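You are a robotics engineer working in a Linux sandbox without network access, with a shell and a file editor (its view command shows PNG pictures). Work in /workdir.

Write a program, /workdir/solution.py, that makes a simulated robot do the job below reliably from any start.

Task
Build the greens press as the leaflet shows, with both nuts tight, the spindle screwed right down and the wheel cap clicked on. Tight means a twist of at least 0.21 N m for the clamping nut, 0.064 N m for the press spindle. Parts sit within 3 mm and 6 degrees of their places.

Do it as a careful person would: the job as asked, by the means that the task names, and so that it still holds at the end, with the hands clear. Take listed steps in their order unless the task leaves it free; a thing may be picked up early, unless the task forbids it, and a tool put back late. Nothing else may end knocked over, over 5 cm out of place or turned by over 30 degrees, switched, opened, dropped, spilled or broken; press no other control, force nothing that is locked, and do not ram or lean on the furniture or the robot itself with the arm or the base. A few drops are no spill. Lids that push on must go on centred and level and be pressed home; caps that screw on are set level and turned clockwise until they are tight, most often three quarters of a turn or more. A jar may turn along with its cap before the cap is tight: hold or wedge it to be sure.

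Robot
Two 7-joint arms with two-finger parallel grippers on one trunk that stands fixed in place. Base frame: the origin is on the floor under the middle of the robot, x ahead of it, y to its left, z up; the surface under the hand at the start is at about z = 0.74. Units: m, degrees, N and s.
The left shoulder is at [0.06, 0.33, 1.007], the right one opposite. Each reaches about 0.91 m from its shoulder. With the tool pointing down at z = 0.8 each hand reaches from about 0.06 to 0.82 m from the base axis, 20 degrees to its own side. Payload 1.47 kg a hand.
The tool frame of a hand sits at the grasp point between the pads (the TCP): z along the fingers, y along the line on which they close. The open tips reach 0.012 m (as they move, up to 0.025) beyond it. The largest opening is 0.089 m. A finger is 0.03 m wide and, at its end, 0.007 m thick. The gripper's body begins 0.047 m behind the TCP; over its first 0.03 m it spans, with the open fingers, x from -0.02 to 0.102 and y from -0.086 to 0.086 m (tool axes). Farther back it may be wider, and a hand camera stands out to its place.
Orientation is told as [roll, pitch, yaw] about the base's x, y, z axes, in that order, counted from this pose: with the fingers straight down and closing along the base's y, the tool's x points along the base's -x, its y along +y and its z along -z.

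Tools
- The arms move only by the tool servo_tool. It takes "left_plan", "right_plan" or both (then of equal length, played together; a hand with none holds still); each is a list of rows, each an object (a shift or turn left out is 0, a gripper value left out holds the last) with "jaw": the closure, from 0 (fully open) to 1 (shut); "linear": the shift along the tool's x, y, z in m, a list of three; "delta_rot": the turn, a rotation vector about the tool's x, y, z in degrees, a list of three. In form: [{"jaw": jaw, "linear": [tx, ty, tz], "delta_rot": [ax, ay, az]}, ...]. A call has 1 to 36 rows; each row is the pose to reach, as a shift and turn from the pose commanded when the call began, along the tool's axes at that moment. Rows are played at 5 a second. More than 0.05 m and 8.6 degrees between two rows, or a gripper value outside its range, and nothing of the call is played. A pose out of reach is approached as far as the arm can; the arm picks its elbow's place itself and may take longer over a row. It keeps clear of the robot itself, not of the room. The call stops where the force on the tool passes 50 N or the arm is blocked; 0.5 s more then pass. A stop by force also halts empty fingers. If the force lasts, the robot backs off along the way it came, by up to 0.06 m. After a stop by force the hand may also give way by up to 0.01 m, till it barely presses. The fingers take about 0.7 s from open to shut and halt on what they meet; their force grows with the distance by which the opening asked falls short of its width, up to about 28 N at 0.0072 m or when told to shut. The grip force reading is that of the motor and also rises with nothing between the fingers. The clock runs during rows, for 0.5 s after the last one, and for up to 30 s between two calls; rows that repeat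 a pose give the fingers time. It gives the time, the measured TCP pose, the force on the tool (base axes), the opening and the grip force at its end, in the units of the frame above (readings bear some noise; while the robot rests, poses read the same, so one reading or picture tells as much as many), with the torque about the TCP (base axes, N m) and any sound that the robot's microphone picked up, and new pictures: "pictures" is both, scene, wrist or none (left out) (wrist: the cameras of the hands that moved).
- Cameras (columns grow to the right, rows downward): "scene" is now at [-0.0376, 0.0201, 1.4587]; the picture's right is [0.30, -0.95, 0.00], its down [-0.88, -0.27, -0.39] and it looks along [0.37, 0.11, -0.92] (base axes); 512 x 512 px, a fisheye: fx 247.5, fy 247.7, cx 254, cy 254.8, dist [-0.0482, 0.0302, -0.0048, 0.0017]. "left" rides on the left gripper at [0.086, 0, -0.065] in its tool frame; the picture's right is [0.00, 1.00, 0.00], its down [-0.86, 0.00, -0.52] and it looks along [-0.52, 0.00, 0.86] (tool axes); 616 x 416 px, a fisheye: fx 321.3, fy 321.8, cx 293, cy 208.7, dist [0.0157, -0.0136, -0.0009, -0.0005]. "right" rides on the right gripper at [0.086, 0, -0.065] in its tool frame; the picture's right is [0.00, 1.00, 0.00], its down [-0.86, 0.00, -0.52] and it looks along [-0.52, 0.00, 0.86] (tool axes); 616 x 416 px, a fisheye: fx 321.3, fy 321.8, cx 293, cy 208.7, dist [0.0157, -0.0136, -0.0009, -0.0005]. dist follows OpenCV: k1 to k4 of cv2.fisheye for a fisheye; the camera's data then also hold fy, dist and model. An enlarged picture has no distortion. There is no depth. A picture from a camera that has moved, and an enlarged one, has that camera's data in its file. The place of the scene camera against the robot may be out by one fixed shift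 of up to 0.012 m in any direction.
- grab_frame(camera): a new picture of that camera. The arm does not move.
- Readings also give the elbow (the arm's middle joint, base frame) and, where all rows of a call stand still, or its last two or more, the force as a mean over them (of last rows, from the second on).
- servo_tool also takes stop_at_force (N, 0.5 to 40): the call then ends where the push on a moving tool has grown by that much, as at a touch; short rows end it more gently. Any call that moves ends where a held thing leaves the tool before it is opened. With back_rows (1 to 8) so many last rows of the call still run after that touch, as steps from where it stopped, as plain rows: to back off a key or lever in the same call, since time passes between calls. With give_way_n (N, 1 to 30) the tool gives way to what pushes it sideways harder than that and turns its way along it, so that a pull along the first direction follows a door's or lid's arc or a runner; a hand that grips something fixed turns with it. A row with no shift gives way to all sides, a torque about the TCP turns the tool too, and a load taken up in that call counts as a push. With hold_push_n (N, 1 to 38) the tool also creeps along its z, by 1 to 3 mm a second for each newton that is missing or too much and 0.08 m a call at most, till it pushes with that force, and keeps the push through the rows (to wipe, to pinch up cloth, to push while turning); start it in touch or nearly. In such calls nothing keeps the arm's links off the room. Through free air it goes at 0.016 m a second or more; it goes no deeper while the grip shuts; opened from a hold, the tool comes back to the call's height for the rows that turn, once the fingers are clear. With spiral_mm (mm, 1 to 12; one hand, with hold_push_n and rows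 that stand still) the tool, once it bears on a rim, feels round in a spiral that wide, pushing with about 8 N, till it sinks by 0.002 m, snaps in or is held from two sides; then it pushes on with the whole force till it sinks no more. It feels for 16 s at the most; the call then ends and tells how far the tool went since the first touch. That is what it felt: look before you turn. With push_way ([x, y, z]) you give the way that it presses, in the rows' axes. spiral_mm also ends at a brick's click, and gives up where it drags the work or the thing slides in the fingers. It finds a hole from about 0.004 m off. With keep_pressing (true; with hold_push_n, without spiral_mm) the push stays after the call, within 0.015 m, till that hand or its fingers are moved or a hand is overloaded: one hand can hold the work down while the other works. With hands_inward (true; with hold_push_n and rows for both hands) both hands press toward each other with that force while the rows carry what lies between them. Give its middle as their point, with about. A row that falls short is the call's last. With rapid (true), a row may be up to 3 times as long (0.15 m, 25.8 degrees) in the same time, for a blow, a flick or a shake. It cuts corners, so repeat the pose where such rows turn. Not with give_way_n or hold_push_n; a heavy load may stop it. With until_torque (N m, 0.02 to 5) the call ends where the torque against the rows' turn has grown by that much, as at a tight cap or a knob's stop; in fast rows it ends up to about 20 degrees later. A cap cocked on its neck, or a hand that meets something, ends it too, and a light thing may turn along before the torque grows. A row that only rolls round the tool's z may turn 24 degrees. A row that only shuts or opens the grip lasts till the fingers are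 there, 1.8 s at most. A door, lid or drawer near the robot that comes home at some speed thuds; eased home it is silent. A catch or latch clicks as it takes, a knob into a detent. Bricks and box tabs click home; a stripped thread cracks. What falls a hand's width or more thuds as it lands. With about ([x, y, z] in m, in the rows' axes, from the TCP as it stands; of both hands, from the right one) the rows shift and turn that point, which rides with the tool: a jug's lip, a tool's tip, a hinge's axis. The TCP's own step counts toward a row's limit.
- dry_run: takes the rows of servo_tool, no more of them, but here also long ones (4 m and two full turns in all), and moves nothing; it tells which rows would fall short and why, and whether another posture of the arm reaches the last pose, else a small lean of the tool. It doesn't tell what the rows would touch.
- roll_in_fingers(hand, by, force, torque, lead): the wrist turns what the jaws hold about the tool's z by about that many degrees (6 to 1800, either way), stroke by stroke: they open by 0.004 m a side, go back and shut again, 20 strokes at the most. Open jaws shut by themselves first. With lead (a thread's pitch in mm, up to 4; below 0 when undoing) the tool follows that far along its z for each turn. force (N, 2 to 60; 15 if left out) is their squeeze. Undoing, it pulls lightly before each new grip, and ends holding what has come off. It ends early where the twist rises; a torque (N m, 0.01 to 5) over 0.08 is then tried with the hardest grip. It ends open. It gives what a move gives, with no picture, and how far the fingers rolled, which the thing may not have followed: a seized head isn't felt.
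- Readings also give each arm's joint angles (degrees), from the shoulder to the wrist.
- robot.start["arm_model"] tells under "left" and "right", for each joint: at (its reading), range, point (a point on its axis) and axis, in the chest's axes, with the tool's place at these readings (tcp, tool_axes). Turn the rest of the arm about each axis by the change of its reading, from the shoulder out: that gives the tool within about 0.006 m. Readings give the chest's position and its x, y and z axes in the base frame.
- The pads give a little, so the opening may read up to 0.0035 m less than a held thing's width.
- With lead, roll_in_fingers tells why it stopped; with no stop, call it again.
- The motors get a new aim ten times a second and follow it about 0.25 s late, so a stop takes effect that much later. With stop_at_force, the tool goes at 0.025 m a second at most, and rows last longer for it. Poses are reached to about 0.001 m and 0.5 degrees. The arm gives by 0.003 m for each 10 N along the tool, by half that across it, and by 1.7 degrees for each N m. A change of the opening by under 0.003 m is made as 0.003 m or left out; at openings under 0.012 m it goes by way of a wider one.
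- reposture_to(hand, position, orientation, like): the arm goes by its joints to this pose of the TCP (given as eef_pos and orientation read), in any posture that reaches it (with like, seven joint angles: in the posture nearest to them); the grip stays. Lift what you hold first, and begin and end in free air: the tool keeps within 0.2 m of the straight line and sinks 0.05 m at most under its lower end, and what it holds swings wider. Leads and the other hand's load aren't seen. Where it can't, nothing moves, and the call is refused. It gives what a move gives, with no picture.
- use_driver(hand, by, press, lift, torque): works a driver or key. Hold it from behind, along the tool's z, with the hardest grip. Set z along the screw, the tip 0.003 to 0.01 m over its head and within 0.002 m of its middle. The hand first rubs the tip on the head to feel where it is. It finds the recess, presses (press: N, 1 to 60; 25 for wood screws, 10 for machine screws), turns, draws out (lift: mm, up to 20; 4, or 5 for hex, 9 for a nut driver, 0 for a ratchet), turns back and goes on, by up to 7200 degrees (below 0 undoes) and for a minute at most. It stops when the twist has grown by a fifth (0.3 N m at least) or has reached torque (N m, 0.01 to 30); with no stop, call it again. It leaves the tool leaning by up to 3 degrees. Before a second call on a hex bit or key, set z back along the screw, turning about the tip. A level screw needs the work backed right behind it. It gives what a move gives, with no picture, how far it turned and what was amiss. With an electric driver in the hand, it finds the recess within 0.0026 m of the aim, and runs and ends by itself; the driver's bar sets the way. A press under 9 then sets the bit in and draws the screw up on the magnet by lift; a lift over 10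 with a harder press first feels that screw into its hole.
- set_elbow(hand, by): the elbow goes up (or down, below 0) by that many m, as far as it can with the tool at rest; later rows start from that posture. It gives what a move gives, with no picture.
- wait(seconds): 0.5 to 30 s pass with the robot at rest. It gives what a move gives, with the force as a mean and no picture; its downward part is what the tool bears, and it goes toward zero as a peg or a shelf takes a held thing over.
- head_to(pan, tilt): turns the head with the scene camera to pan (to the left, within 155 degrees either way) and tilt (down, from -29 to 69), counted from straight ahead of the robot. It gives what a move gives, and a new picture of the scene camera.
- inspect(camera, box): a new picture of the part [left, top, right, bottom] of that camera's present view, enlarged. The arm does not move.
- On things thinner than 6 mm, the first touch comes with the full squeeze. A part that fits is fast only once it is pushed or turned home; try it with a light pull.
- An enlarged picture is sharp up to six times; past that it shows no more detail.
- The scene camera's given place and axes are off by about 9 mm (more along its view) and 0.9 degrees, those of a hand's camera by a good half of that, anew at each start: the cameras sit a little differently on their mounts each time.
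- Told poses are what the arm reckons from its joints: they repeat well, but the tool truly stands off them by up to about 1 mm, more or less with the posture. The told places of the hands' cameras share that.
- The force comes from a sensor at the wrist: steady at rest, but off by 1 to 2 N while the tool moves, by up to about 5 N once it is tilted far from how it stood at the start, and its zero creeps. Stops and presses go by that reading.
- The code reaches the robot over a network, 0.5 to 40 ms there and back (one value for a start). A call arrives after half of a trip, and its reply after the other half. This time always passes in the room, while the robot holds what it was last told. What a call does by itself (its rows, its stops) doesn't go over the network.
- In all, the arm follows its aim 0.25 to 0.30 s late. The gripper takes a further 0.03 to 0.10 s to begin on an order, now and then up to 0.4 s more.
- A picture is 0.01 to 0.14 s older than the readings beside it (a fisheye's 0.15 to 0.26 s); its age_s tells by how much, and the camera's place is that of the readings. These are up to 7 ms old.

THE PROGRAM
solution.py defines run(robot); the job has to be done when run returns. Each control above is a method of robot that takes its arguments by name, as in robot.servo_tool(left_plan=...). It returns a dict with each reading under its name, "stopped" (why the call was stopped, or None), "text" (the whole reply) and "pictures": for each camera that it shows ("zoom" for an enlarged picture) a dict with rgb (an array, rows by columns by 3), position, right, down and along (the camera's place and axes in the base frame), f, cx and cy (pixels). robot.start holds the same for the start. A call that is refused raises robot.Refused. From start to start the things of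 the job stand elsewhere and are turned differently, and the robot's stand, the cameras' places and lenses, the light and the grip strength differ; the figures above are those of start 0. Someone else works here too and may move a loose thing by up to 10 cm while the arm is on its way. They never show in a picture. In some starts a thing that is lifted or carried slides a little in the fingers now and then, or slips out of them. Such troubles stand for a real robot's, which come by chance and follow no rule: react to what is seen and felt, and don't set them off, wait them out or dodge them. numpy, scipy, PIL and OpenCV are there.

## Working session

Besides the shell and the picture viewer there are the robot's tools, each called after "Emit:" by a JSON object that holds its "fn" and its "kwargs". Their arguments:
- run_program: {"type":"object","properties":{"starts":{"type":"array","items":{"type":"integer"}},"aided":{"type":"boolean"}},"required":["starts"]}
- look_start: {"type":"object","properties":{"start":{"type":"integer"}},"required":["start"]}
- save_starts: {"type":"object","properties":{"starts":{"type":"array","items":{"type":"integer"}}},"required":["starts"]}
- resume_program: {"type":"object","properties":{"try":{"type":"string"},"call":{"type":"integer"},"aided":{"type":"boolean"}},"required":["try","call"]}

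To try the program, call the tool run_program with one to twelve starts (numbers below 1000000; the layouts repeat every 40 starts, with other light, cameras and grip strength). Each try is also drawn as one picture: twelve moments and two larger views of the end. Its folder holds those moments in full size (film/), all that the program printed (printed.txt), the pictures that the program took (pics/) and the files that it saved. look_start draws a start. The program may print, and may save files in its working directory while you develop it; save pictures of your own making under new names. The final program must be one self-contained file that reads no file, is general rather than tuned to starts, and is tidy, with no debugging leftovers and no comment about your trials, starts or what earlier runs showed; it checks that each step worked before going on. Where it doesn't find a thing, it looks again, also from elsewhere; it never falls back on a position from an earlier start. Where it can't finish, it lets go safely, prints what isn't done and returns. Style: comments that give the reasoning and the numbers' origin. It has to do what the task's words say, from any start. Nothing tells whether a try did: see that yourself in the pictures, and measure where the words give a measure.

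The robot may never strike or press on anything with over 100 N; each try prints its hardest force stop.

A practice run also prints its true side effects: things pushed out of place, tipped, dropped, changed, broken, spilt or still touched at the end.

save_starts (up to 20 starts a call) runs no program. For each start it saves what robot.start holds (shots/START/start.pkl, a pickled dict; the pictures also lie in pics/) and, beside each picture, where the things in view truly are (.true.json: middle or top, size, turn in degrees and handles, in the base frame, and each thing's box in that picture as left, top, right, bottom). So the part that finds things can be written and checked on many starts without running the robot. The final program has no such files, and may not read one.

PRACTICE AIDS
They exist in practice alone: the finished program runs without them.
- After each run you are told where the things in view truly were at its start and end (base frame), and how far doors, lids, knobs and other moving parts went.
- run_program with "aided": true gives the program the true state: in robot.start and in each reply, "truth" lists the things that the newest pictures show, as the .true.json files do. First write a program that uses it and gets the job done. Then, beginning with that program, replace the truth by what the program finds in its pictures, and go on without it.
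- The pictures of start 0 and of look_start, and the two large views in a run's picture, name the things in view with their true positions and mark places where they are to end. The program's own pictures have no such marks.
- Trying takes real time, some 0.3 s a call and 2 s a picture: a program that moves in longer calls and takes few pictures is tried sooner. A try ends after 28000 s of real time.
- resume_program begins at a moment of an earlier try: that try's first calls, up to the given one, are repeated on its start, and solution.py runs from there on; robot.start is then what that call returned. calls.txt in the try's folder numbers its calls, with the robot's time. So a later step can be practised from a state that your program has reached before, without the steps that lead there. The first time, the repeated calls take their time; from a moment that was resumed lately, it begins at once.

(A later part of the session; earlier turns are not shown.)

View /tmp/a.png

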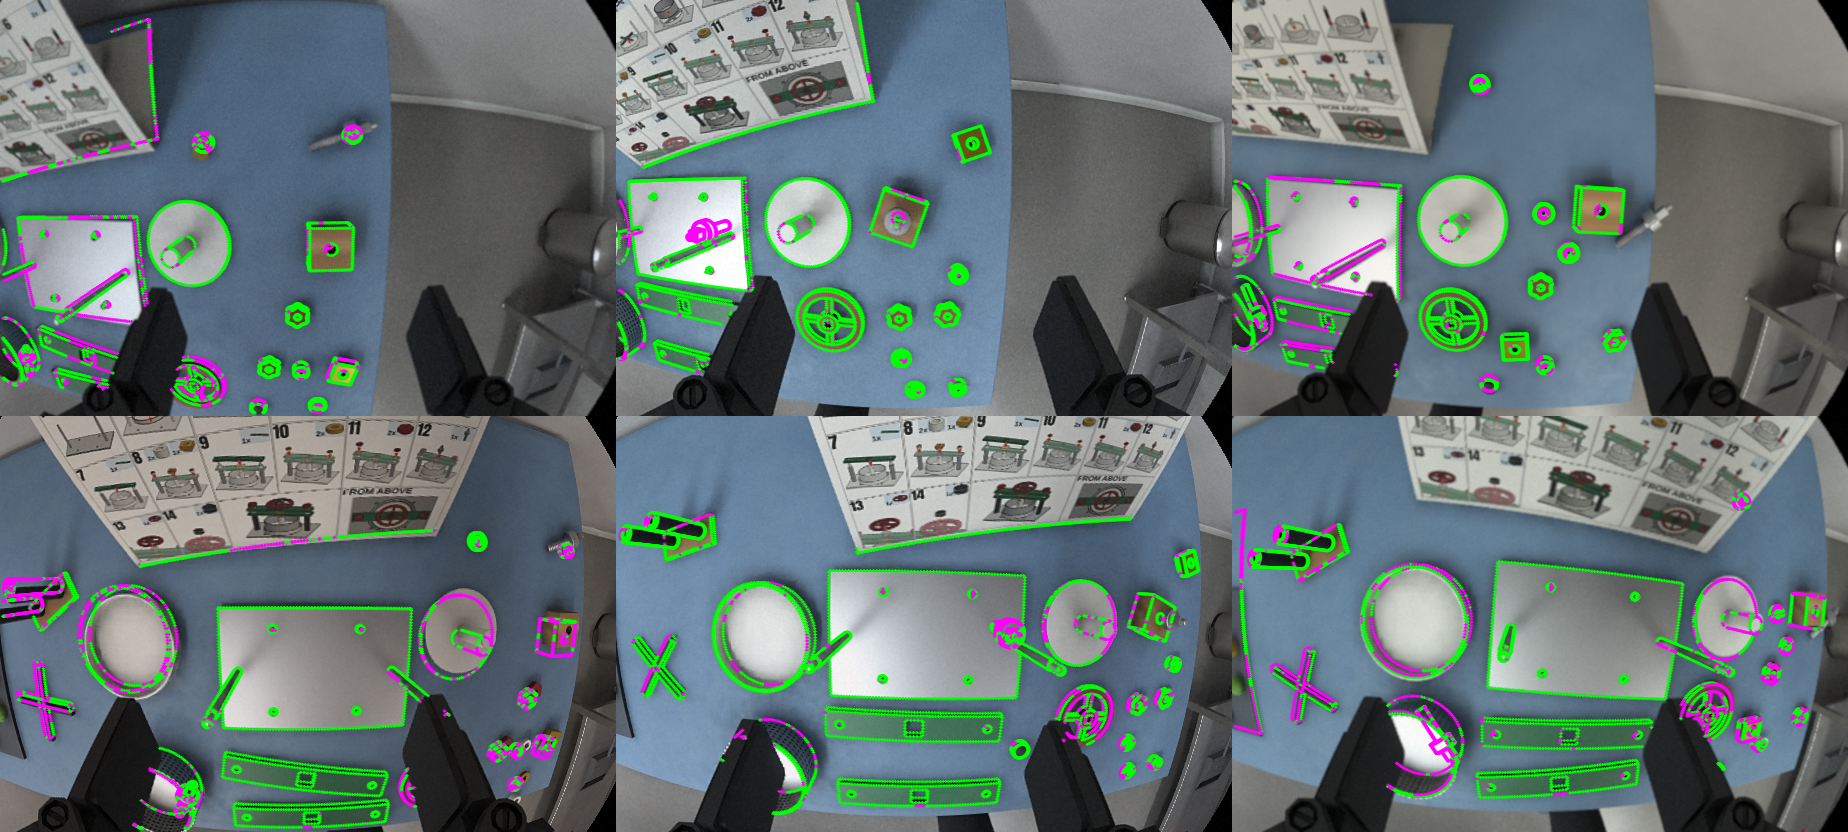

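```bash
cd /workdir; wc -l src/* dev/*; cat src/p1_geom.py src/p2_shapes.py
```

```text
   73 src/p1_geom.py
  253 src/p2_shapes.py
  238 src/p3_vision.py
  102 src/p4_find.py
  204 src/p5_arm.py
   41 dev/base.py
   35 dev/cam.py
   14 dev/det.py
   56 dev/dims.py
   24 dev/h_cal.py
   52 dev/h_dims.py
   23 dev/h_survey.py
    3 dev/mk.sh
   19 dev/sv.py
   22 dev/tools.py
 1159 total
import cv2
import numpy as np
from scipy.ndimage import maximum_filter1d
from scipy.optimize import least_squares
from scipy.spatial.transform import Rotation

MM = 0.001
TABLE = 0.74        # height of the table top, from the robot's description


# --------------------------------------------------------------------------
# Poses are 4 x 4 matrices in the base frame; angles are in degrees.
# --------------------------------------------------------------------------

def frame(position=(0, 0, 0), axes=np.eye(3)):
    pose = np.eye(4)
    pose[:3, :3], pose[:3, 3] = axes, position
    return pose


def turn(order, *angles):
    """Turns about the moving axes named in `order`, as a pose."""
    angles = angles if len(angles) > 1 else angles[0]
    return frame(axes=Rotation.from_euler(order, angles, degrees=True).as_matrix())


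def shift(x=0.0, y=0.0, z=0.0):
    return frame((x, y, z))


def standing(x, y, z=TABLE, yaw=0.0):
    return shift(x, y, z) @ turn("Z", yaw)


def small(step):
    """The pose made of a shift (step[:3]) and a rotation vector (step[3:])."""
    return frame(step[:3], Rotation.from_rotvec(step[3:], degrees=True).as_matrix())


def as_step(pose):
    return np.r_[pose[:3, 3], Rotation.from_matrix(pose[:3, :3]).as_rotvec(degrees=True)]


def inverse(pose):
    return frame(-pose[:3, :3].T @ pose[:3, 3], pose[:3, :3].T)


def carry(pose, points):
    return np.asarray(points, float) @ pose[:3, :3].T + pose[:3, 3]


def bearing(vector):
    return float(np.degrees(np.arctan2(vector[1], vector[0])))


def heading(angle):
    return np.array([np.cos(np.radians(angle)), np.sin(np.radians(angle)), 0.0])


def wrap(angle, period=360.0):
    return (angle + period / 2) % period - period / 2


def lean(pose):
    """How far the z axis of a pose is from upright."""
    return float(np.degrees(np.arccos(np.clip(pose[2, 2], -1, 1))))


def apart(a, b):
    """Distance between two poses, seen from above."""
    return float(np.linalg.norm(a[:2, 3] - b[:2, 3]))


# --------------------------------------------------------------------------
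# Shapes. The same models serve to find a part in a picture and to keep the
# hand clear of it.
# --------------------------------------------------------------------------

class Solid:
    """A section swept along z. All sizes are given in mm.

    The section is a point (which gives round things), a box with the half
    sides `box`, or a six-lobed star. `profile` lists (z, growth): the section
    grows outward by that much at that height, which also makes chamfers.
    A solid that isn't `drawn` is only an obstacle; it may `slant` along x."""

    def __init__(self, profile, box=None, lobes=0.0, at=(0, 0), hole=False, drawn=True, slant=0.0):
        self.z, self.grow = np.array(profile, float).T * MM
        self.box = None if box is None else np.array(box) * MM
        self.lobes, self.at = lobes * MM, np.array(at) * MM
        self.hole, self.drawn, self.slant = hole, drawn, slant

    def distance(self, points):
        """Roughly the distance of points from the surface; negative inside."""
        z = points[..., 2]
        x, y = points[..., 0] - self.at[0] - self.slant * z, points[..., 1] - self.at[1]
        if self.box is not None:
            side = np.maximum(np.abs(x) - self.box[0], np.abs(y) - self.box[1])
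        else:
            side = np.hypot(x, y)
            if self.lobes:
                side = side - self.lobes * np.cos(6 * np.arctan2(y, x))
        side = side - np.interp(z, self.z, self.grow)
        return np.maximum(side, np.maximum(self.z[0] - z, z - self.z[-1]))

    def scatter(self):
        """Random points in and about the solid, one in 8 cubic mm."""
        half = self.grow.max() + (np.full(2, self.lobes) if self.box is None else self.box)
        low, high = np.r_[self.at - half, self.z[0]], np.r_[self.at + half, self.z[-1]]
        return np.random.default_rng(0).uniform(low, high, (int(np.prod(high - low) / 8e-9), 3))

    def curves(self, eye, spacing):
        """Its edges and its outline as seen from `eye`, as lines of points."""
        def line(a, b):
            return np.linspace(a, b, max(3, int(np.linalg.norm(np.subtract(b, a)) / spacing)))

        centre = np.r_[self.at, 0.0]
        signs = np.array([(1, 1), (-1, 1), (-1, -1), (1, -1), (1, 1)])
        rings = list(zip(self.z, self.grow))
        for z, grow in rings:
            if self.box is not None:
                corners = np.c_[signs * (self.box + grow), np.full(5, z)] + centre
                yield from (line(a, b) for a, b in zip(corners, corners[1:]))
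            elif grow > 0:
                angle = np.linspace(0, 2 * np.pi, max(16, int(2 * np.pi * grow / spacing)))
                r = grow + self.lobes * np.cos(6 * angle)
                yield np.c_[r * np.cos(angle), r * np.sin(angle), np.full(len(r), z)] + centre
        to_eye = (eye - centre)[:2]
        for (z0, r0), (z1, r1) in zip(rings, rings[1:]):
            if z1 - z0 < 3 * MM or self.lobes or self.hole:
                continue
            if self.box is not None:
                for sign in signs[:4]:
                    yield line(np.r_[sign * (self.box + r0), z0],
                               np.r_[sign * (self.box + r1), z1]) + centre
            elif np.linalg.norm(to_eye) > max(r0, r1):
                opening = np.degrees(np.arccos(r0 / np.linalg.norm(to_eye)))
                for sign in (-1, 1):
                    way = heading(bearing(to_eye) + sign * opening)
                    yield line(way * r0 + (0, 0, z0), way * r1 + (0, 0, z1)) + centre


class Shape:
    """A thing made of solids, with its origin in the middle of its underside.

    period: the turn about z after which it is the same again; 0 if it is round.
    rests: the poses, counted from the table top, in which it may be found.
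    pinches: the places where it may be gripped."""

    def __init__(self, name, colour, period, solids, rests=(np.eye(4),), pinches=()):
        self.name, self.colour, self.period = name, colour, period
        self.solids, self.rests, self.pinches = solids, rests, pinches
        full = [s for s in solids if not s.hole]
        self.height = max(s.z[-1] for s in full)
        self.radius = max(np.linalg.norm(np.abs(s.at) + s.box + s.grow.max()) if s.box is not None
                          else np.linalg.norm(s.at) + s.grow.max() + s.lobes for s in full)
        # Points inside it: they stand for its bulk, and a picture shows its colour there.
        cloud = np.vstack([s.scatter() for s in full if s.drawn])
        self.body = np.random.default_rng(0).permutation(cloud[self.distance(cloud) < 0])[:300]

    def distance(self, points):
        result = np.inf
        for solid in self.solids:       # a hole cuts the solids listed before it
            own = solid.distance(points)
            result = np.maximum(result, -own) if solid.hole else np.minimum(result, own)
        return result

    def hides(self, points, eye):
        """Which points (in the shape's frame) the shape hides from the eye."""
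        rays = eye - points
        length = np.linalg.norm(rays, axis=1, keepdims=True)
        rays = rays / length
        # Only the stretch of each ray within the shape's bounding ball is walked.
        middle, ball = (0, 0, self.height / 2), np.hypot(self.radius, self.height / 2)
        nearest = np.sum((middle - points) * rays, axis=1, keepdims=True)
        half = np.sqrt(np.maximum(0, ball ** 2 + nearest ** 2 - np.sum(
            (middle - points) ** 2, axis=1, keepdims=True)))
        first, last = np.clip(nearest - half, 0, length), np.clip(nearest + half, 0, length)
        hidden = (last > first)[:, 0]
        if hidden.any():
            steps = (first + (last - first) * np.linspace(0.06, 1, 50) ** 2)[hidden]
            walked = points[hidden, None] + rays[hidden, None] * steps[..., None]
            hidden[hidden] = (self.distance(walked) < -0.08 * MM).any(axis=1)
        return hidden

    def edges(self, eye, spacing):
        """Points on the edges that the eye sees, and the edges' directions."""
        curves = [c for s in self.solids if s.drawn for c in s.curves(eye, spacing)]
        points = np.vstack([(c[1:] + c[:-1]) / 2 for c in curves])
        ways = np.vstack([np.diff(c, axis=0) for c in curves])
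        keep = (np.abs(self.distance(points)) < 0.3 * MM) & ~self.hides(points, eye)
        return points[keep], ways[keep] / np.linalg.norm(ways[keep], axis=1, keepdims=True)


def barrel(radius, z0, z1, chamfer=0.0, **more):
    """A cylinder whose upper edge is chamfered."""
    top = [(z1 - chamfer, radius), (z1, radius - chamfer)] if chamfer else [(z1, radius)]
    return Solid([(z0, radius)] + top, **more)


def brick(length, width, z0, z1, **more):
    return Solid([(z0, 0), (z1, 0)], box=(length / 2, width / 2), **more)


def bore(radius, z0, z1, chamfer=0.0, **more):
    """A round hole. It overshoots a little so that it leaves no skin."""
    return barrel(radius, z0 - 0.1, z1 + 0.1, -chamfer, hole=True, **more)


def slot(side, z0, z1):
    return brick(side, side, z0 - 0.1, z1 + 0.1, hole=True)


class Pinch:
    """A grip across `width` on the line through (x, y), closing along y. All in mm.

    The part touches the pads up to the height `top`; the tips stay above `low`.
    The grip can be repeated every `every` degrees round the part."""

    def __init__(self, width, low, top, x=0, y=0, every=15, phase=0):
        self.width, self.low, self.top, self.at = width * MM, low * MM, top * MM, (x * MM, y * MM)
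        self.spins = np.arange(0, 360, every) + phase


def lying(height, tip=90.0, middle=0.0):
    """A part tipped over by `tip` degrees; the point `middle` mm up its axis is `height` mm high."""
    return shift(z=height * MM) @ turn("Y", tip) @ shift(z=-middle * MM)


# The sizes (mm) were measured in enlarged pictures of the parts.
ROD_X = 105
STAND = Shape("press stand", "metal", 180, [
    brick(260, 170, 0, 10),
    *[Solid([(10, 5), (160, 5), (161, 4), (180, 4), (181, 3)], at=(x, 0)) for x in (-ROD_X, ROD_X)],
    *[Solid([(10, 5), (12, 5), (20, 0.5)], at=(x, y))
      for x in (-57.8, 57.8) for y in (-57.8, 57.8)]])
# A flat pad bridges a curved wall, so these 3 mm walls grip like 4.6 mm ones.
DISH = Shape("drip dish", "white", 0, [barrel(75, 0, 28), bore(72, 4, 28)],
             pinches=[Pinch(4.6, 7, 28, y=y) for y in (-72.7, 72.7)])
CUP = Shape("strainer cup", "metal", 0, [barrel(68, 0, 60), bore(65, 4, 60)],
            pinches=[Pinch(4.8, 28, 60, y=y) for y in (-65.6, 65.6)])
TRIVET = Shape("cross trivet", "black", 90, [brick(138, 12, 0, 12), brick(12, 138, 0, 12)],
               pinches=[Pinch(12, 1.5, 12, x=x, every=90) for x in (-26, 26)])
PLATE = Shape("press plate", "white", 0, [barrel(62, 0, 6), barrel(12, 6, 75)],
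              pinches=[Pinch(24, 48, 75)])
SLEEVE = Shape("long sleeve", "black", 0, [barrel(11, 0, 110, 0.6), bore(5.4, 0, 110, 0.9)],
               rests=[shift(z=8 * MM)], pinches=[Pinch(22, 76, 110)])
BEAM = Shape("cross beam", "green", 180, [
    brick(250, 39.9, 0.1, 11.9), slot(25.2, 0.1, 11.9),
    *[bore(5.85, 0.1, 11.9, at=(x, 0)) for x in (-ROD_X, ROD_X)]],
             pinches=[Pinch(40, 1.5, 12, every=180)])
SPACER = Shape("short spacer", "white", 0, [barrel(11, 0, 16, 0.6), bore(5.3, 0, 16, 0.6)],
               pinches=[Pinch(22, 2, 16)])
BUSH = Shape("square bush", "brass", 90, [brick(24, 24, 0, 10), brick(36, 36, 10, 26), bore(7, 0, 26)],
             pinches=[Pinch(36, 12, 26, every=90)])
WASHER = Shape("thick washer", "brass", 0, [barrel(13, 0, 8, 0.6), bore(5.3, 0, 8, 0.6)],
               pinches=[Pinch(26, 1.5, 8)])
NUT = Shape("clamping nut", "red", 60,
            [barrel(9, 0, 5), barrel(15.5, 5, 17, 0.8, lobes=1.25), bore(4.3, 0, 17)],
            pinches=[Pinch(29.6, 3, 17, every=60)])
SPINDLE = Shape("press spindle", "metal", 90,
                [barrel(6.8, 0, 52), barrel(16, 52, 67, 1), brick(11.8, 11.8, 67, 85), barrel(4, 85, 94, 1)],
                rests=[lying(15.7, 80, 52), shift(z=4 * MM)],
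                pinches=[Pinch(32, 44, 67), Pinch(11.8, 69, 85, every=90)])
WHEEL = Shape("hand wheel", "red", 90,
              [barrel(50, 0, 9.7), bore(39, 0, 9.7), brick(80, 7.8, 1, 8), brick(7.8, 80, 1, 8),
               barrel(15, 0, 17), slot(13.1, 0, 17)],
              pinches=[Pinch(30, 9.7, 17, every=90)])
CAP = Shape("wheel cap", "black", 0, [Solid([(0, 12), (11.5, 12), (14, 0)])],
            pinches=[Pinch(24, 2.5, 11.5)])
BLOCK = Shape("spindle block", "wood", 90, [brick(56, 56, 0, 40), bore(7.9, 4, 40)])
RACK = Shape("sleeve rack", "wood", 180,
             [brick(100, 45, 0, 8), *[barrel(4, 8, 48, at=(x, 0), drawn=False) for x in (-28, 28)]])
# An A3 page that leans back by 30 degrees, away from the robot, over its base.
LEAFLET = Shape("leaflet", "metal", 180,
                [brick(192, 420, 0, 3), brick(60, 418, 3, 260, at=(-66, 0), drawn=False, slant=0.577)],
                rests=[turn("Z", -90)])


class Thing:
    def __init__(self, shape, pose):
        self.shape, self.pose = shape, pose

    def middle(self):
        return carry(self.pose, (0, 0, self.shape.height / 2))

    def overlaps(self, other, share=0.1):
        """Whether the other one takes up this share of its room."""
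        inside = other.shape.distance(carry(inverse(other.pose) @ self.pose, self.shape.body))
        return (inside < 0.5 * MM).mean() > share


def clearance(balls, things):
    """The smallest gap between balls (x, y, z, radius) and the table or these things."""
    gap = (balls[:, 2] - balls[:, 3]).min() - TABLE
    for thing in things:
        bound = np.hypot(thing.shape.radius, thing.shape.height / 2)
        near = balls[np.linalg.norm(balls[:, :3] - thing.middle(), axis=1) - balls[:, 3] < bound + gap]
        if len(near):
            gap = min(gap, (thing.shape.distance(carry(inverse(thing.pose), near[:, :3])) - near[:, 3]).min())
    return gap


def hand_balls(opening):
    """Balls (x, y, z, radius) that fill the hand, in the tool's frame; sizes from pictures of it.

    The fingers are true to size. The rest is some 5 mm stouter than it is."""
    face, tip = opening / 2 / MM, tip_length(opening) / MM
    finger = ([(x, face + 3.5, tip - 3.5, 3.5) for x in (-11.5, -5.7, 0, 5.7, 11.5)]
              + [(x, face + 6.5, tip - z, 6.5) for x in (-8.5, 0, 8.5) for z in (13, 22, 31, 40)]
              + [(0, face + y, tip - z, 17) for y, z in ((17, 52), (28, 58), (38, 66))]
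              + [(0, 32, -72, 25), (0, 24, -100, 35), (0, 14, -140, 45)])
    rest = [(0, 0, -72, 25), (0, 0, -185, 48), (0, 0, -240, 58), (0, 50, -160, 28), (-42, 0, -85, 22),
            (-42, 0, -108, 22), (94, 0, -78, 29), (65, 0, -100, 22), (40, 0, -120, 22)]
    return np.vstack([finger, np.multiply(finger, (1, -1, 1, 1)), rest]) * MM


def tip_length(opening):
    """How far the fingertips reach beyond the TCP; they swing on 55 mm links."""
    return float(np.sqrt(0.055 ** 2 - (opening / 2 - 0.009) ** 2) - 0.0305)


def carry_balls(pose, balls):
    return np.c_[carry(pose, balls[:, :3]), balls[:, 3]]
```

```bash
cd /workdir; cat src/p3_vision.py src/p4_find.py
```

```text
# --------------------------------------------------------------------------
# Pictures, and fitting shapes to the edges in them
# --------------------------------------------------------------------------

# Bounds on (warmth, greenness, lightness): log ratios of the colour channels, counted from
# those of the blue table, which takes out the camera's colour cast and exposure.
COLOURS = {"table": ((-0.2, -0.07, -9), (0.13, 0.07, 9)),
           "white": ((0.22, -0.08, -0.15), (0.55, 0.08, 9)),
           "black": ((0.13, -0.08, -9), (0.55, 0.08, -0.3)),
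           "metal": ((0.13, -0.08, -9), (0.55, 0.08, 9)),
           "green": ((-0.2, 0.12, -9), (0.4, 9, 9)),
           "red": ((0.55, -9, -9), (9, -0.17, 9)),
           "brass": ((0.5, 0.07, -9), (9, 9, 9)),
           "wood": ((0.58, -0.1, -9), (1.25, 0.1, 9))}


class View:
    """A picture with its camera. `hand` holds the balls of the hand that is in it."""

    def __init__(self, picture, fix=np.eye(4), hand=()):
        axes = np.array([picture["right"], picture["down"], picture["along"]], float).T
        self.told = frame(picture["position"], Rotation.from_matrix(axes).as_matrix())
        self.focal = np.array([picture["f"], picture.get("fy", picture["f"])])
        self.centre = np.array([picture["cx"], picture["cy"]])
        self.fisheye = picture.get("dist")
        self.rgb = np.asarray(picture["rgb"])
        # On a log scale an edge between two dark faces counts like one between bright ones.
        self.tone = cv2.GaussianBlur(np.log(self.rgb.astype(np.float32) + 30), (0, 0), 0.8)
        self.hidden_by = []     # things that may stand in the way
        self.hand, self.colours = hand, {}
        self.correct(fix)

    def correct(self, fix):
        """Go from the camera's told pose to its true one, and blank out the fingers."""
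        self.pose = self.told @ fix
        self.open = np.zeros(self.rgb.shape[:2], np.uint8)
        self.open[3:-3, 3:-3] = 1
        for *centre, radius in self.hand:
            local = carry(inverse(self.pose), centre)
            if local[2] > 0.5 * np.linalg.norm(local) > radius:
                ring = local + (radius + MM) * np.array([heading(a) for a in range(0, 360, 30)])
                cv2.fillConvexPoly(self.open, self.lens(ring).astype(np.int32), 0)

    def coloured(self, name):
        """A map that is 1 where the picture has this colour."""
        if not self.colours:
            red, green, blue = cv2.split(np.log(
                cv2.GaussianBlur(self.rgb.astype(np.float32), (0, 0), 0.7) + 12))
            hue = np.dstack([red - blue, green - (red + blue) / 2, (red + green + blue) / 3])
            # The table is the bluest large thing in sight.
            table = hue[..., 0] < np.percentile(hue[..., 0], 8) + 0.08
            hue -= np.median(hue[table], axis=0)
            self.colours = {key: np.all((hue > low) & (hue < high), axis=2).astype(np.uint8)
                            for key, (low, high) in COLOURS.items()}
        return self.colours[name]

    def bend(self, angle):
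        return 1 + sum(k * angle ** (2 * i + 2) for i, k in enumerate(self.fisheye))

    def lens(self, local):
        """Pixels of points given in the camera's frame."""
        if self.fisheye is None:
            flat = local[..., :2] / np.maximum(local[..., 2:], 1e-6)
        else:
            off = np.linalg.norm(local[..., :2], axis=-1, keepdims=True) + 1e-12
            angle = np.arctan2(off, local[..., 2:])
            flat = local[..., :2] / off * angle * self.bend(np.minimum(angle, 1.3))
        return flat * self.focal + self.centre

    def pixels(self, points):
        return self.lens(carry(inverse(self.pose), points))

    def on_level(self, pixels, z):
        """Where the rays through these pixels meet the height z."""
        flat = (np.asarray(pixels, float) - self.centre) / self.focal
        ahead = np.ones(flat.shape[:-1] + (1,))
        if self.fisheye is not None:
            angle = bent = np.linalg.norm(flat, axis=-1, keepdims=True) + 1e-12
            for _ in range(6):
                angle = bent / self.bend(angle)
            flat, ahead = flat / bent * np.sin(angle), np.cos(angle)
        rays = np.concatenate([flat, ahead], axis=-1) @ self.pose[:3, :3].T
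        return self.pose[:3, 3] + rays * (z - self.pose[2, 3]) / np.minimum(rays[..., 2:], -1e-3)

    def read(self, image, pixels):
        """Whether a map is set at these pixels; outside the picture it is not."""
        if not pixels.size:
            return np.zeros(pixels.shape[:-1], bool)
        grid = pixels.reshape(len(pixels) if pixels.ndim > 1 else 1, -1, 2).astype(np.float32)
        return cv2.remap(image, grid, None, cv2.INTER_NEAREST).reshape(pixels.shape[:-1]) > 0

    def shows(self, pixels):
        return self.read(self.open, pixels)

    def scale(self, point):
        """Pixels per metre at this point."""
        return self.focal[0] / np.linalg.norm(point - self.pose[:3, 3])

    def edges(self, shape, pose):
        """The edge points of a shape (in its frame) that this picture should show."""
        eye = self.pose[:3, 3]
        spacing = np.clip(shape.radius / 18, 0.8 * MM, 4 * MM)
        points, ways = shape.edges(carry(inverse(pose), eye), spacing)
        keep = self.shows(self.pixels(carry(pose, points)))
        for other in self.hidden_by:
            back = inverse(other.pose)
            keep[keep] = ~other.shape.hides(carry(back @ pose, points[keep]), carry(back, eye))
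        return points[keep], ways[keep]

    def outline(self, local_pose, points, ways):
        """Pixels and unit normals of edge points, for a pose in the camera's frame."""
        pixels = self.lens(carry(local_pose, points))
        along = self.lens(carry(local_pose, points + ways * 0.1 * MM)) - pixels
        along /= np.linalg.norm(along, axis=1, keepdims=True) + 1e-12
        return pixels, along[:, ::-1] * (1, -1)

    def nearest_edges(self, pixels, normals, reach):
        """Offset (px) along each normal to the likeliest edge, and how clear that edge is."""
        offsets = np.arange(-int(reach) - 3, int(reach) + 4)
        profile = 0
        for aside in (-1.5, 0, 1.5):        # three lines side by side average the grain away
            start = pixels + aside * normals[:, ::-1] * (1, -1)
            grid = (start[:, None] + offsets[:, None] * normals[:, None]).astype(np.float32)
            profile = profile + cv2.remap(self.tone, grid, None, cv2.INTER_LINEAR,
                                          borderMode=cv2.BORDER_REPLICATE) / 3
        slope = np.linalg.norm(profile[:, 2:] - profile[:, :-2], axis=2) / 2
        before, here, after = slope[:, :-2], slope[:, 1:-1], slope[:, 2:]
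        peak = (here >= before) & (here > after) & (here > 0.012)
        where = offsets[2:-2] + 0.5 * (after - before) / np.maximum(2 * here - before - after, 1e-6)
        clear = peak * here ** 2 / (here ** 2 + 0.035 ** 2)
        best = np.argmax(clear * np.exp(-2 * (where * peak / reach) ** 2), axis=1)
        rows = np.arange(len(pixels))
        return (where * peak)[rows, best], clear[rows, best]

    def edge_field(self, blur):
        """Edge direction at each pixel as a doubled angle, weighted by clearness and spread."""
        gx = cv2.Sobel(self.tone, -1, 1, 0, scale=1 / 8)
        gy = cv2.Sobel(self.tone, -1, 0, 1, scale=1 / 8)
        xx, yy, xy = (gx * gx).sum(2), (gy * gy).sum(2), (gx * gy).sum(2)
        field = np.dstack([xx - yy, 2 * xy]) / (xx + yy + 0.05 ** 2)[..., None]
        return cv2.GaussianBlur(field, (0, 0), blur)


def search(views, shape, guess, span, yaws=(0,)):
    """The best pose on a grid of level shifts (up to `span`) and turns about the vertical."""
    step = max(span / 10, 0.5 * MM)
    line = np.arange(-span, span + step / 2, step)
    shifts = np.stack(np.meshgrid(line, line, [0.0]), axis=-1).reshape(-1, 3)
    poses = [frame(guess[:3, 3], (turn("Z", yaw) @ guess)[:3, :3]) for yaw in yaws]
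    scores = np.zeros((len(poses), len(shifts))) - 1e-3 * np.linalg.norm(shifts, axis=1)
    for view in views:
        field = view.edge_field(max(1.0, 0.7 * step * view.scale(guess[:3, 3])))
        for score, pose in zip(scores, poses):
            points, ways = view.edges(shape, pose)
            if len(points) >= 10:
                _, normals = view.outline(inverse(view.pose) @ pose, points, ways)
                doubled = np.c_[normals[:, 0] ** 2 - normals[:, 1] ** 2, 2 * normals.prod(axis=1)]
                grid = view.pixels(carry(pose, points) + shifts[:, None]).astype(np.float32)
                score += (cv2.remap(field, grid, None, cv2.INTER_LINEAR) * doubled).sum(2).mean(1)
    best_pose, best_shift = np.unravel_index(scores.argmax(), scores.shape)
    return shift(*shifts[best_shift]) @ poses[best_pose]


def adjust(sightings, sigma, reach):
    """Robust least squares on the distances between model edges and picture edges.

    A sighting is (view, shape, place); place(x) gives the shape's pose in that
    camera's frame for the unknowns x, which are expected within `sigma` of 0.
    Edges are first sought within `reach` (m), then ever closer.
    Returns x and the share of the model's edges that the pictures confirm."""
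    sigma = np.asarray(sigma, float)
    free, x = np.flatnonzero(sigma), np.zeros(len(sigma))
    support = 0.0
    for stage in np.geomspace(reach, 0.4 * MM, 4):
        samples = [view.edges(shape, view.pose @ place(x)) for view, shape, place in sightings]
        for _ in range(3):
            rows, misses, hits = [np.diag(1 / sigma[free])], [-x[free] / sigma[free]], []
            for (view, _, place), (points, ways) in zip(sightings, samples):
                if len(points) < 10:
                    continue
                pose = place(x)
                scale = view.focal[0] / np.linalg.norm(carry(pose, points.mean(0)))
                window = max(2.0, stage * scale)
                pixels, normals = view.outline(pose, points, ways)
                offset, clear = view.nearest_edges(pixels, normals, window)
                hits.append((clear > 0.2) & (np.abs(offset) < max(1.2, 0.35 * MM * scale)))
                weight = np.sqrt(clear) / (1 + (2 * offset / window) ** 2) / window
                slopes = []
                for i in free:
                    step = np.eye(len(x))[i] * sigma[i] * 1e-3
                    moved = view.lens(carry(place(x + step), points)) - pixels
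                    slopes.append((moved * normals).sum(1) / step[i])
                rows.append(np.array(slopes).T * weight[:, None])
                misses.append(offset * weight)
            x[free] += np.linalg.lstsq(np.vstack(rows), np.concatenate(misses), rcond=None)[0]
            support = float(np.concatenate(hits).mean()) if hits else 0.0
    return x, support


def fit(views, shape, guess, sigma, reach=2 * MM, axes=np.eye(3)):
    """Refine a pose. `sigma` tells how far it may shift along and turn about `axes`."""
    pivot = frame(carry(guess, (0, 0, shape.height / 2)), axes)

    def moved(x):
        return pivot @ small(x) @ inverse(pivot) @ guess

    x, support = adjust([(v, shape, lambda x, v=v: inverse(v.pose) @ moved(x)) for v in views],
                        sigma, reach)
    return moved(x), support


def calibrate(views, thing, span):
    """The correction of a hand camera's pose, from views of one thing lying on the table.

    Seen from several sides, the thing seems to stand in several places; the
    correction is the one that makes them agree. It is sought within `span`."""
    shape, seen = thing.shape, []
    for view in views:
        # Most of the error lies along the view, where it changes the apparent size.
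        guesses = [search([view], shape, shift(z=dz) @ thing.pose, 2.5 * span)
                   for dz in np.linspace(-span, span, 1 + 2 * int(span / (6 * MM)))]
        pose, _ = max((fit([view], shape, guess, [0.005] * 3 + [0.3, 0.3, 3], 3 * MM)
                       for guess in guesses), key=lambda result: result[1])
        seen.append(carry(inverse(view.pose) @ pose, np.zeros(3)))

    def local(view, x):         # x: camera correction (6), then the thing's shift and turn (6)
        return inverse(view.pose @ small(x[:6])) @ thing.pose @ small(x[6:])

    # The robot's description gives about 5 mm and half a degree for the camera.
    sigma = np.array([0.006, 0.006, 0.01, 0.5, 0.5, 0.5, 0.02, 0.02, 0, 0, 0, 3])
    rough = sigma * least_squares(lambda u: np.r_[np.concatenate(
        [local(v, u * sigma)[:3, 3] - point for v, point in zip(views, seen)]) / MM, u],
        np.zeros(12), loss="soft_l1").x
    x, support = adjust([(v, shape, lambda x, v=v: local(v, rough + x)) for v in views], sigma, 3 * MM)
    x += rough
    return small(x[:6]), thing.pose @ small(x[6:]), support


# --------------------------------------------------------------------------
# Finding things anywhere on the table: first by colour, then by their edges
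# --------------------------------------------------------------------------

class Survey:
    """Views of the table, laid over a grid of cells and layers above it."""

    CELL, LAYER = 2.5 * MM, 8 * MM
    AREA = ((0.1, 1.05), (-0.55, 0.95))     # a little more than the hands reach, in x and y

    def __init__(self, views):
        self.views, self.layers, self.maps = views, {}, {}
        self.grid = np.stack(np.meshgrid(*[np.arange(*span, self.CELL) for span in self.AREA],
                                         indexing="ij"), axis=-1)
        # The table top is the convex hull of the larger patches of its colour.
        blue = sum(view.read(view.coloured("table"), pixels) * weight - 0.5 * weight
                   for view, (pixels, weight) in zip(views, self.layer(0))) > 0
        blue = cv2.morphologyEx(blue.astype(np.uint8), cv2.MORPH_OPEN, np.ones((9, 9)))
        self.table = np.zeros_like(blue)
        if blue.any():
            cv2.fillConvexPoly(self.table, cv2.convexHull(cv2.findNonZero(blue)), 1)

    def layer(self, number):
        """For each view, the pixels of a layer's cells and how much they count."""
        if number not in self.layers:
            points = np.insert(self.grid, 2, TABLE + (number + 0.5) * self.LAYER, axis=2)
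            self.layers[number] = []
            for view in self.views:
                pixels, rays = view.pixels(points).astype(np.float32), view.pose[:3, 3] - points
                # Steep views count most, since little is hidden from them.
                steep = (rays[..., 2] / np.linalg.norm(rays, axis=2)).astype(np.float32) ** 6
                self.layers[number].append((pixels, steep * (steep > 0.02) * view.shows(pixels)))
        return self.layers[number]

    def evidence(self, colour, number):
        """Two maps: that a cell is filled with this colour, and that it is free of it.

        One view that sees the table or a wooden holder through a cell proves it free.
        Beyond the table's edge the grey floor tells little either way."""
        if (colour, number) not in self.maps:
            filled, total, free = 0, 1e-3, 0
            for view, (pixels, weight) in zip(self.views, self.layer(number)):
                own = view.read(view.coloured(colour), pixels)
                ground = view.read(view.coloured("table") | view.coloured("wood"), pixels)
                filled, total = filled + own * weight, total + weight
                free = np.maximum(free, (weight > 0) * ~own * np.float32(0.4 + 0.6 * ground))
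            self.maps[colour, number] = (filled / total * np.float32(0.5 + 0.5 * self.table),
                                         np.where(self.table, free, np.float32(0.4)))
        return self.maps[colour, number]

    def average(self, colour, kind, points):
        """The mean evidence at these points, with their origin put on each cell in turn."""
        return sum(np.roll(self.evidence(colour, int(max(0, z) / self.LAYER))[kind],
                           (-round(x / self.CELL), -round(y / self.CELL)), axis=(0, 1))
                   for x, y, z in points) / len(points)

    def matches(self, shape, rest, known, count):
        """The places where the shape's colour fills it and the table shows round it."""
        bulk = carry(rest, shape.body)
        # The border: points a little outside the shape, as seen from above.
        ways = np.random.default_rng(0).uniform(0, 360, len(bulk))
        border = bulk + (5 * MM + shape.radius / 8) * np.array([heading(way) for way in ways])
        plumb = border[:, None] * (1, 1, 0) + np.linspace((0, 0, MM), (0, 0, bulk[:, 2].max()), 30)
        gaps = shape.distance(carry(inverse(rest), plumb)).min(axis=1)
        border = border[gaps > 0.6 * gaps.max()][:32]

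        span = shape.period if lean(rest) % 180 < 1 else 360
        yaws = np.arange(0, max(span, 1), np.clip(0.4 / shape.radius, 5, 20))
        scores = np.array([self.average(shape.colour, 0, carry(turn("Z", yaw), bulk[:32]))
                           * self.average(shape.colour, 1, carry(turn("Z", yaw), border)) for yaw in yaws])
        found = []
        while len(found) < count and scores.max() > 0.3:
            k, i, j = np.unravel_index(scores.argmax(), scores.shape)
            thing = Thing(shape, standing(*self.grid[i, j], TABLE, yaws[k]) @ rest)
            if not any(thing.overlaps(other, 0.3) for other in known):
                found.append((scores[k, i, j], thing))
            near = np.linalg.norm(self.grid - self.grid[i, j], axis=2) < max(0.02, shape.radius / 2)
            scores[(np.abs(wrap(yaws - yaws[k], max(span, 1))) < 95)[:, None, None] & near] = 0
        return found

    def detect(self, shape, known, count=1):
        """The likeliest things of this shape that aren't among the known ones, as (score, thing)."""
        results = []
        for rest in shape.rests:
            for colour, thing in self.matches(shape, rest, known, count + 3):
                body = carry(thing.pose, shape.body)
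                views = sorted((v for v in self.views if v.shows(v.pixels(body)).mean() > 0.3),
                               key=lambda v: -v.scale(thing.middle()))[:2]
                for view in views:
                    view.hidden_by = known
                span = 6 * MM + shape.radius / 6
                yaws = (0,) if shape.period == 0 and lean(rest) % 180 < 1 else (-8, -4, 0, 4, 8)
                thing.pose, support = fit(views, shape, search(views, shape, thing.pose, span, yaws),
                                          [0.005, 0.005, 0, 0, 0, 4], span / 3)
                results.append((colour * support, thing))
        found = []
        for score, thing in sorted(results, key=lambda result: -result[0]):
            if not any(thing.overlaps(other) for other in known + [other for _, other in found]):
                found.append((score, thing))
        return found
```

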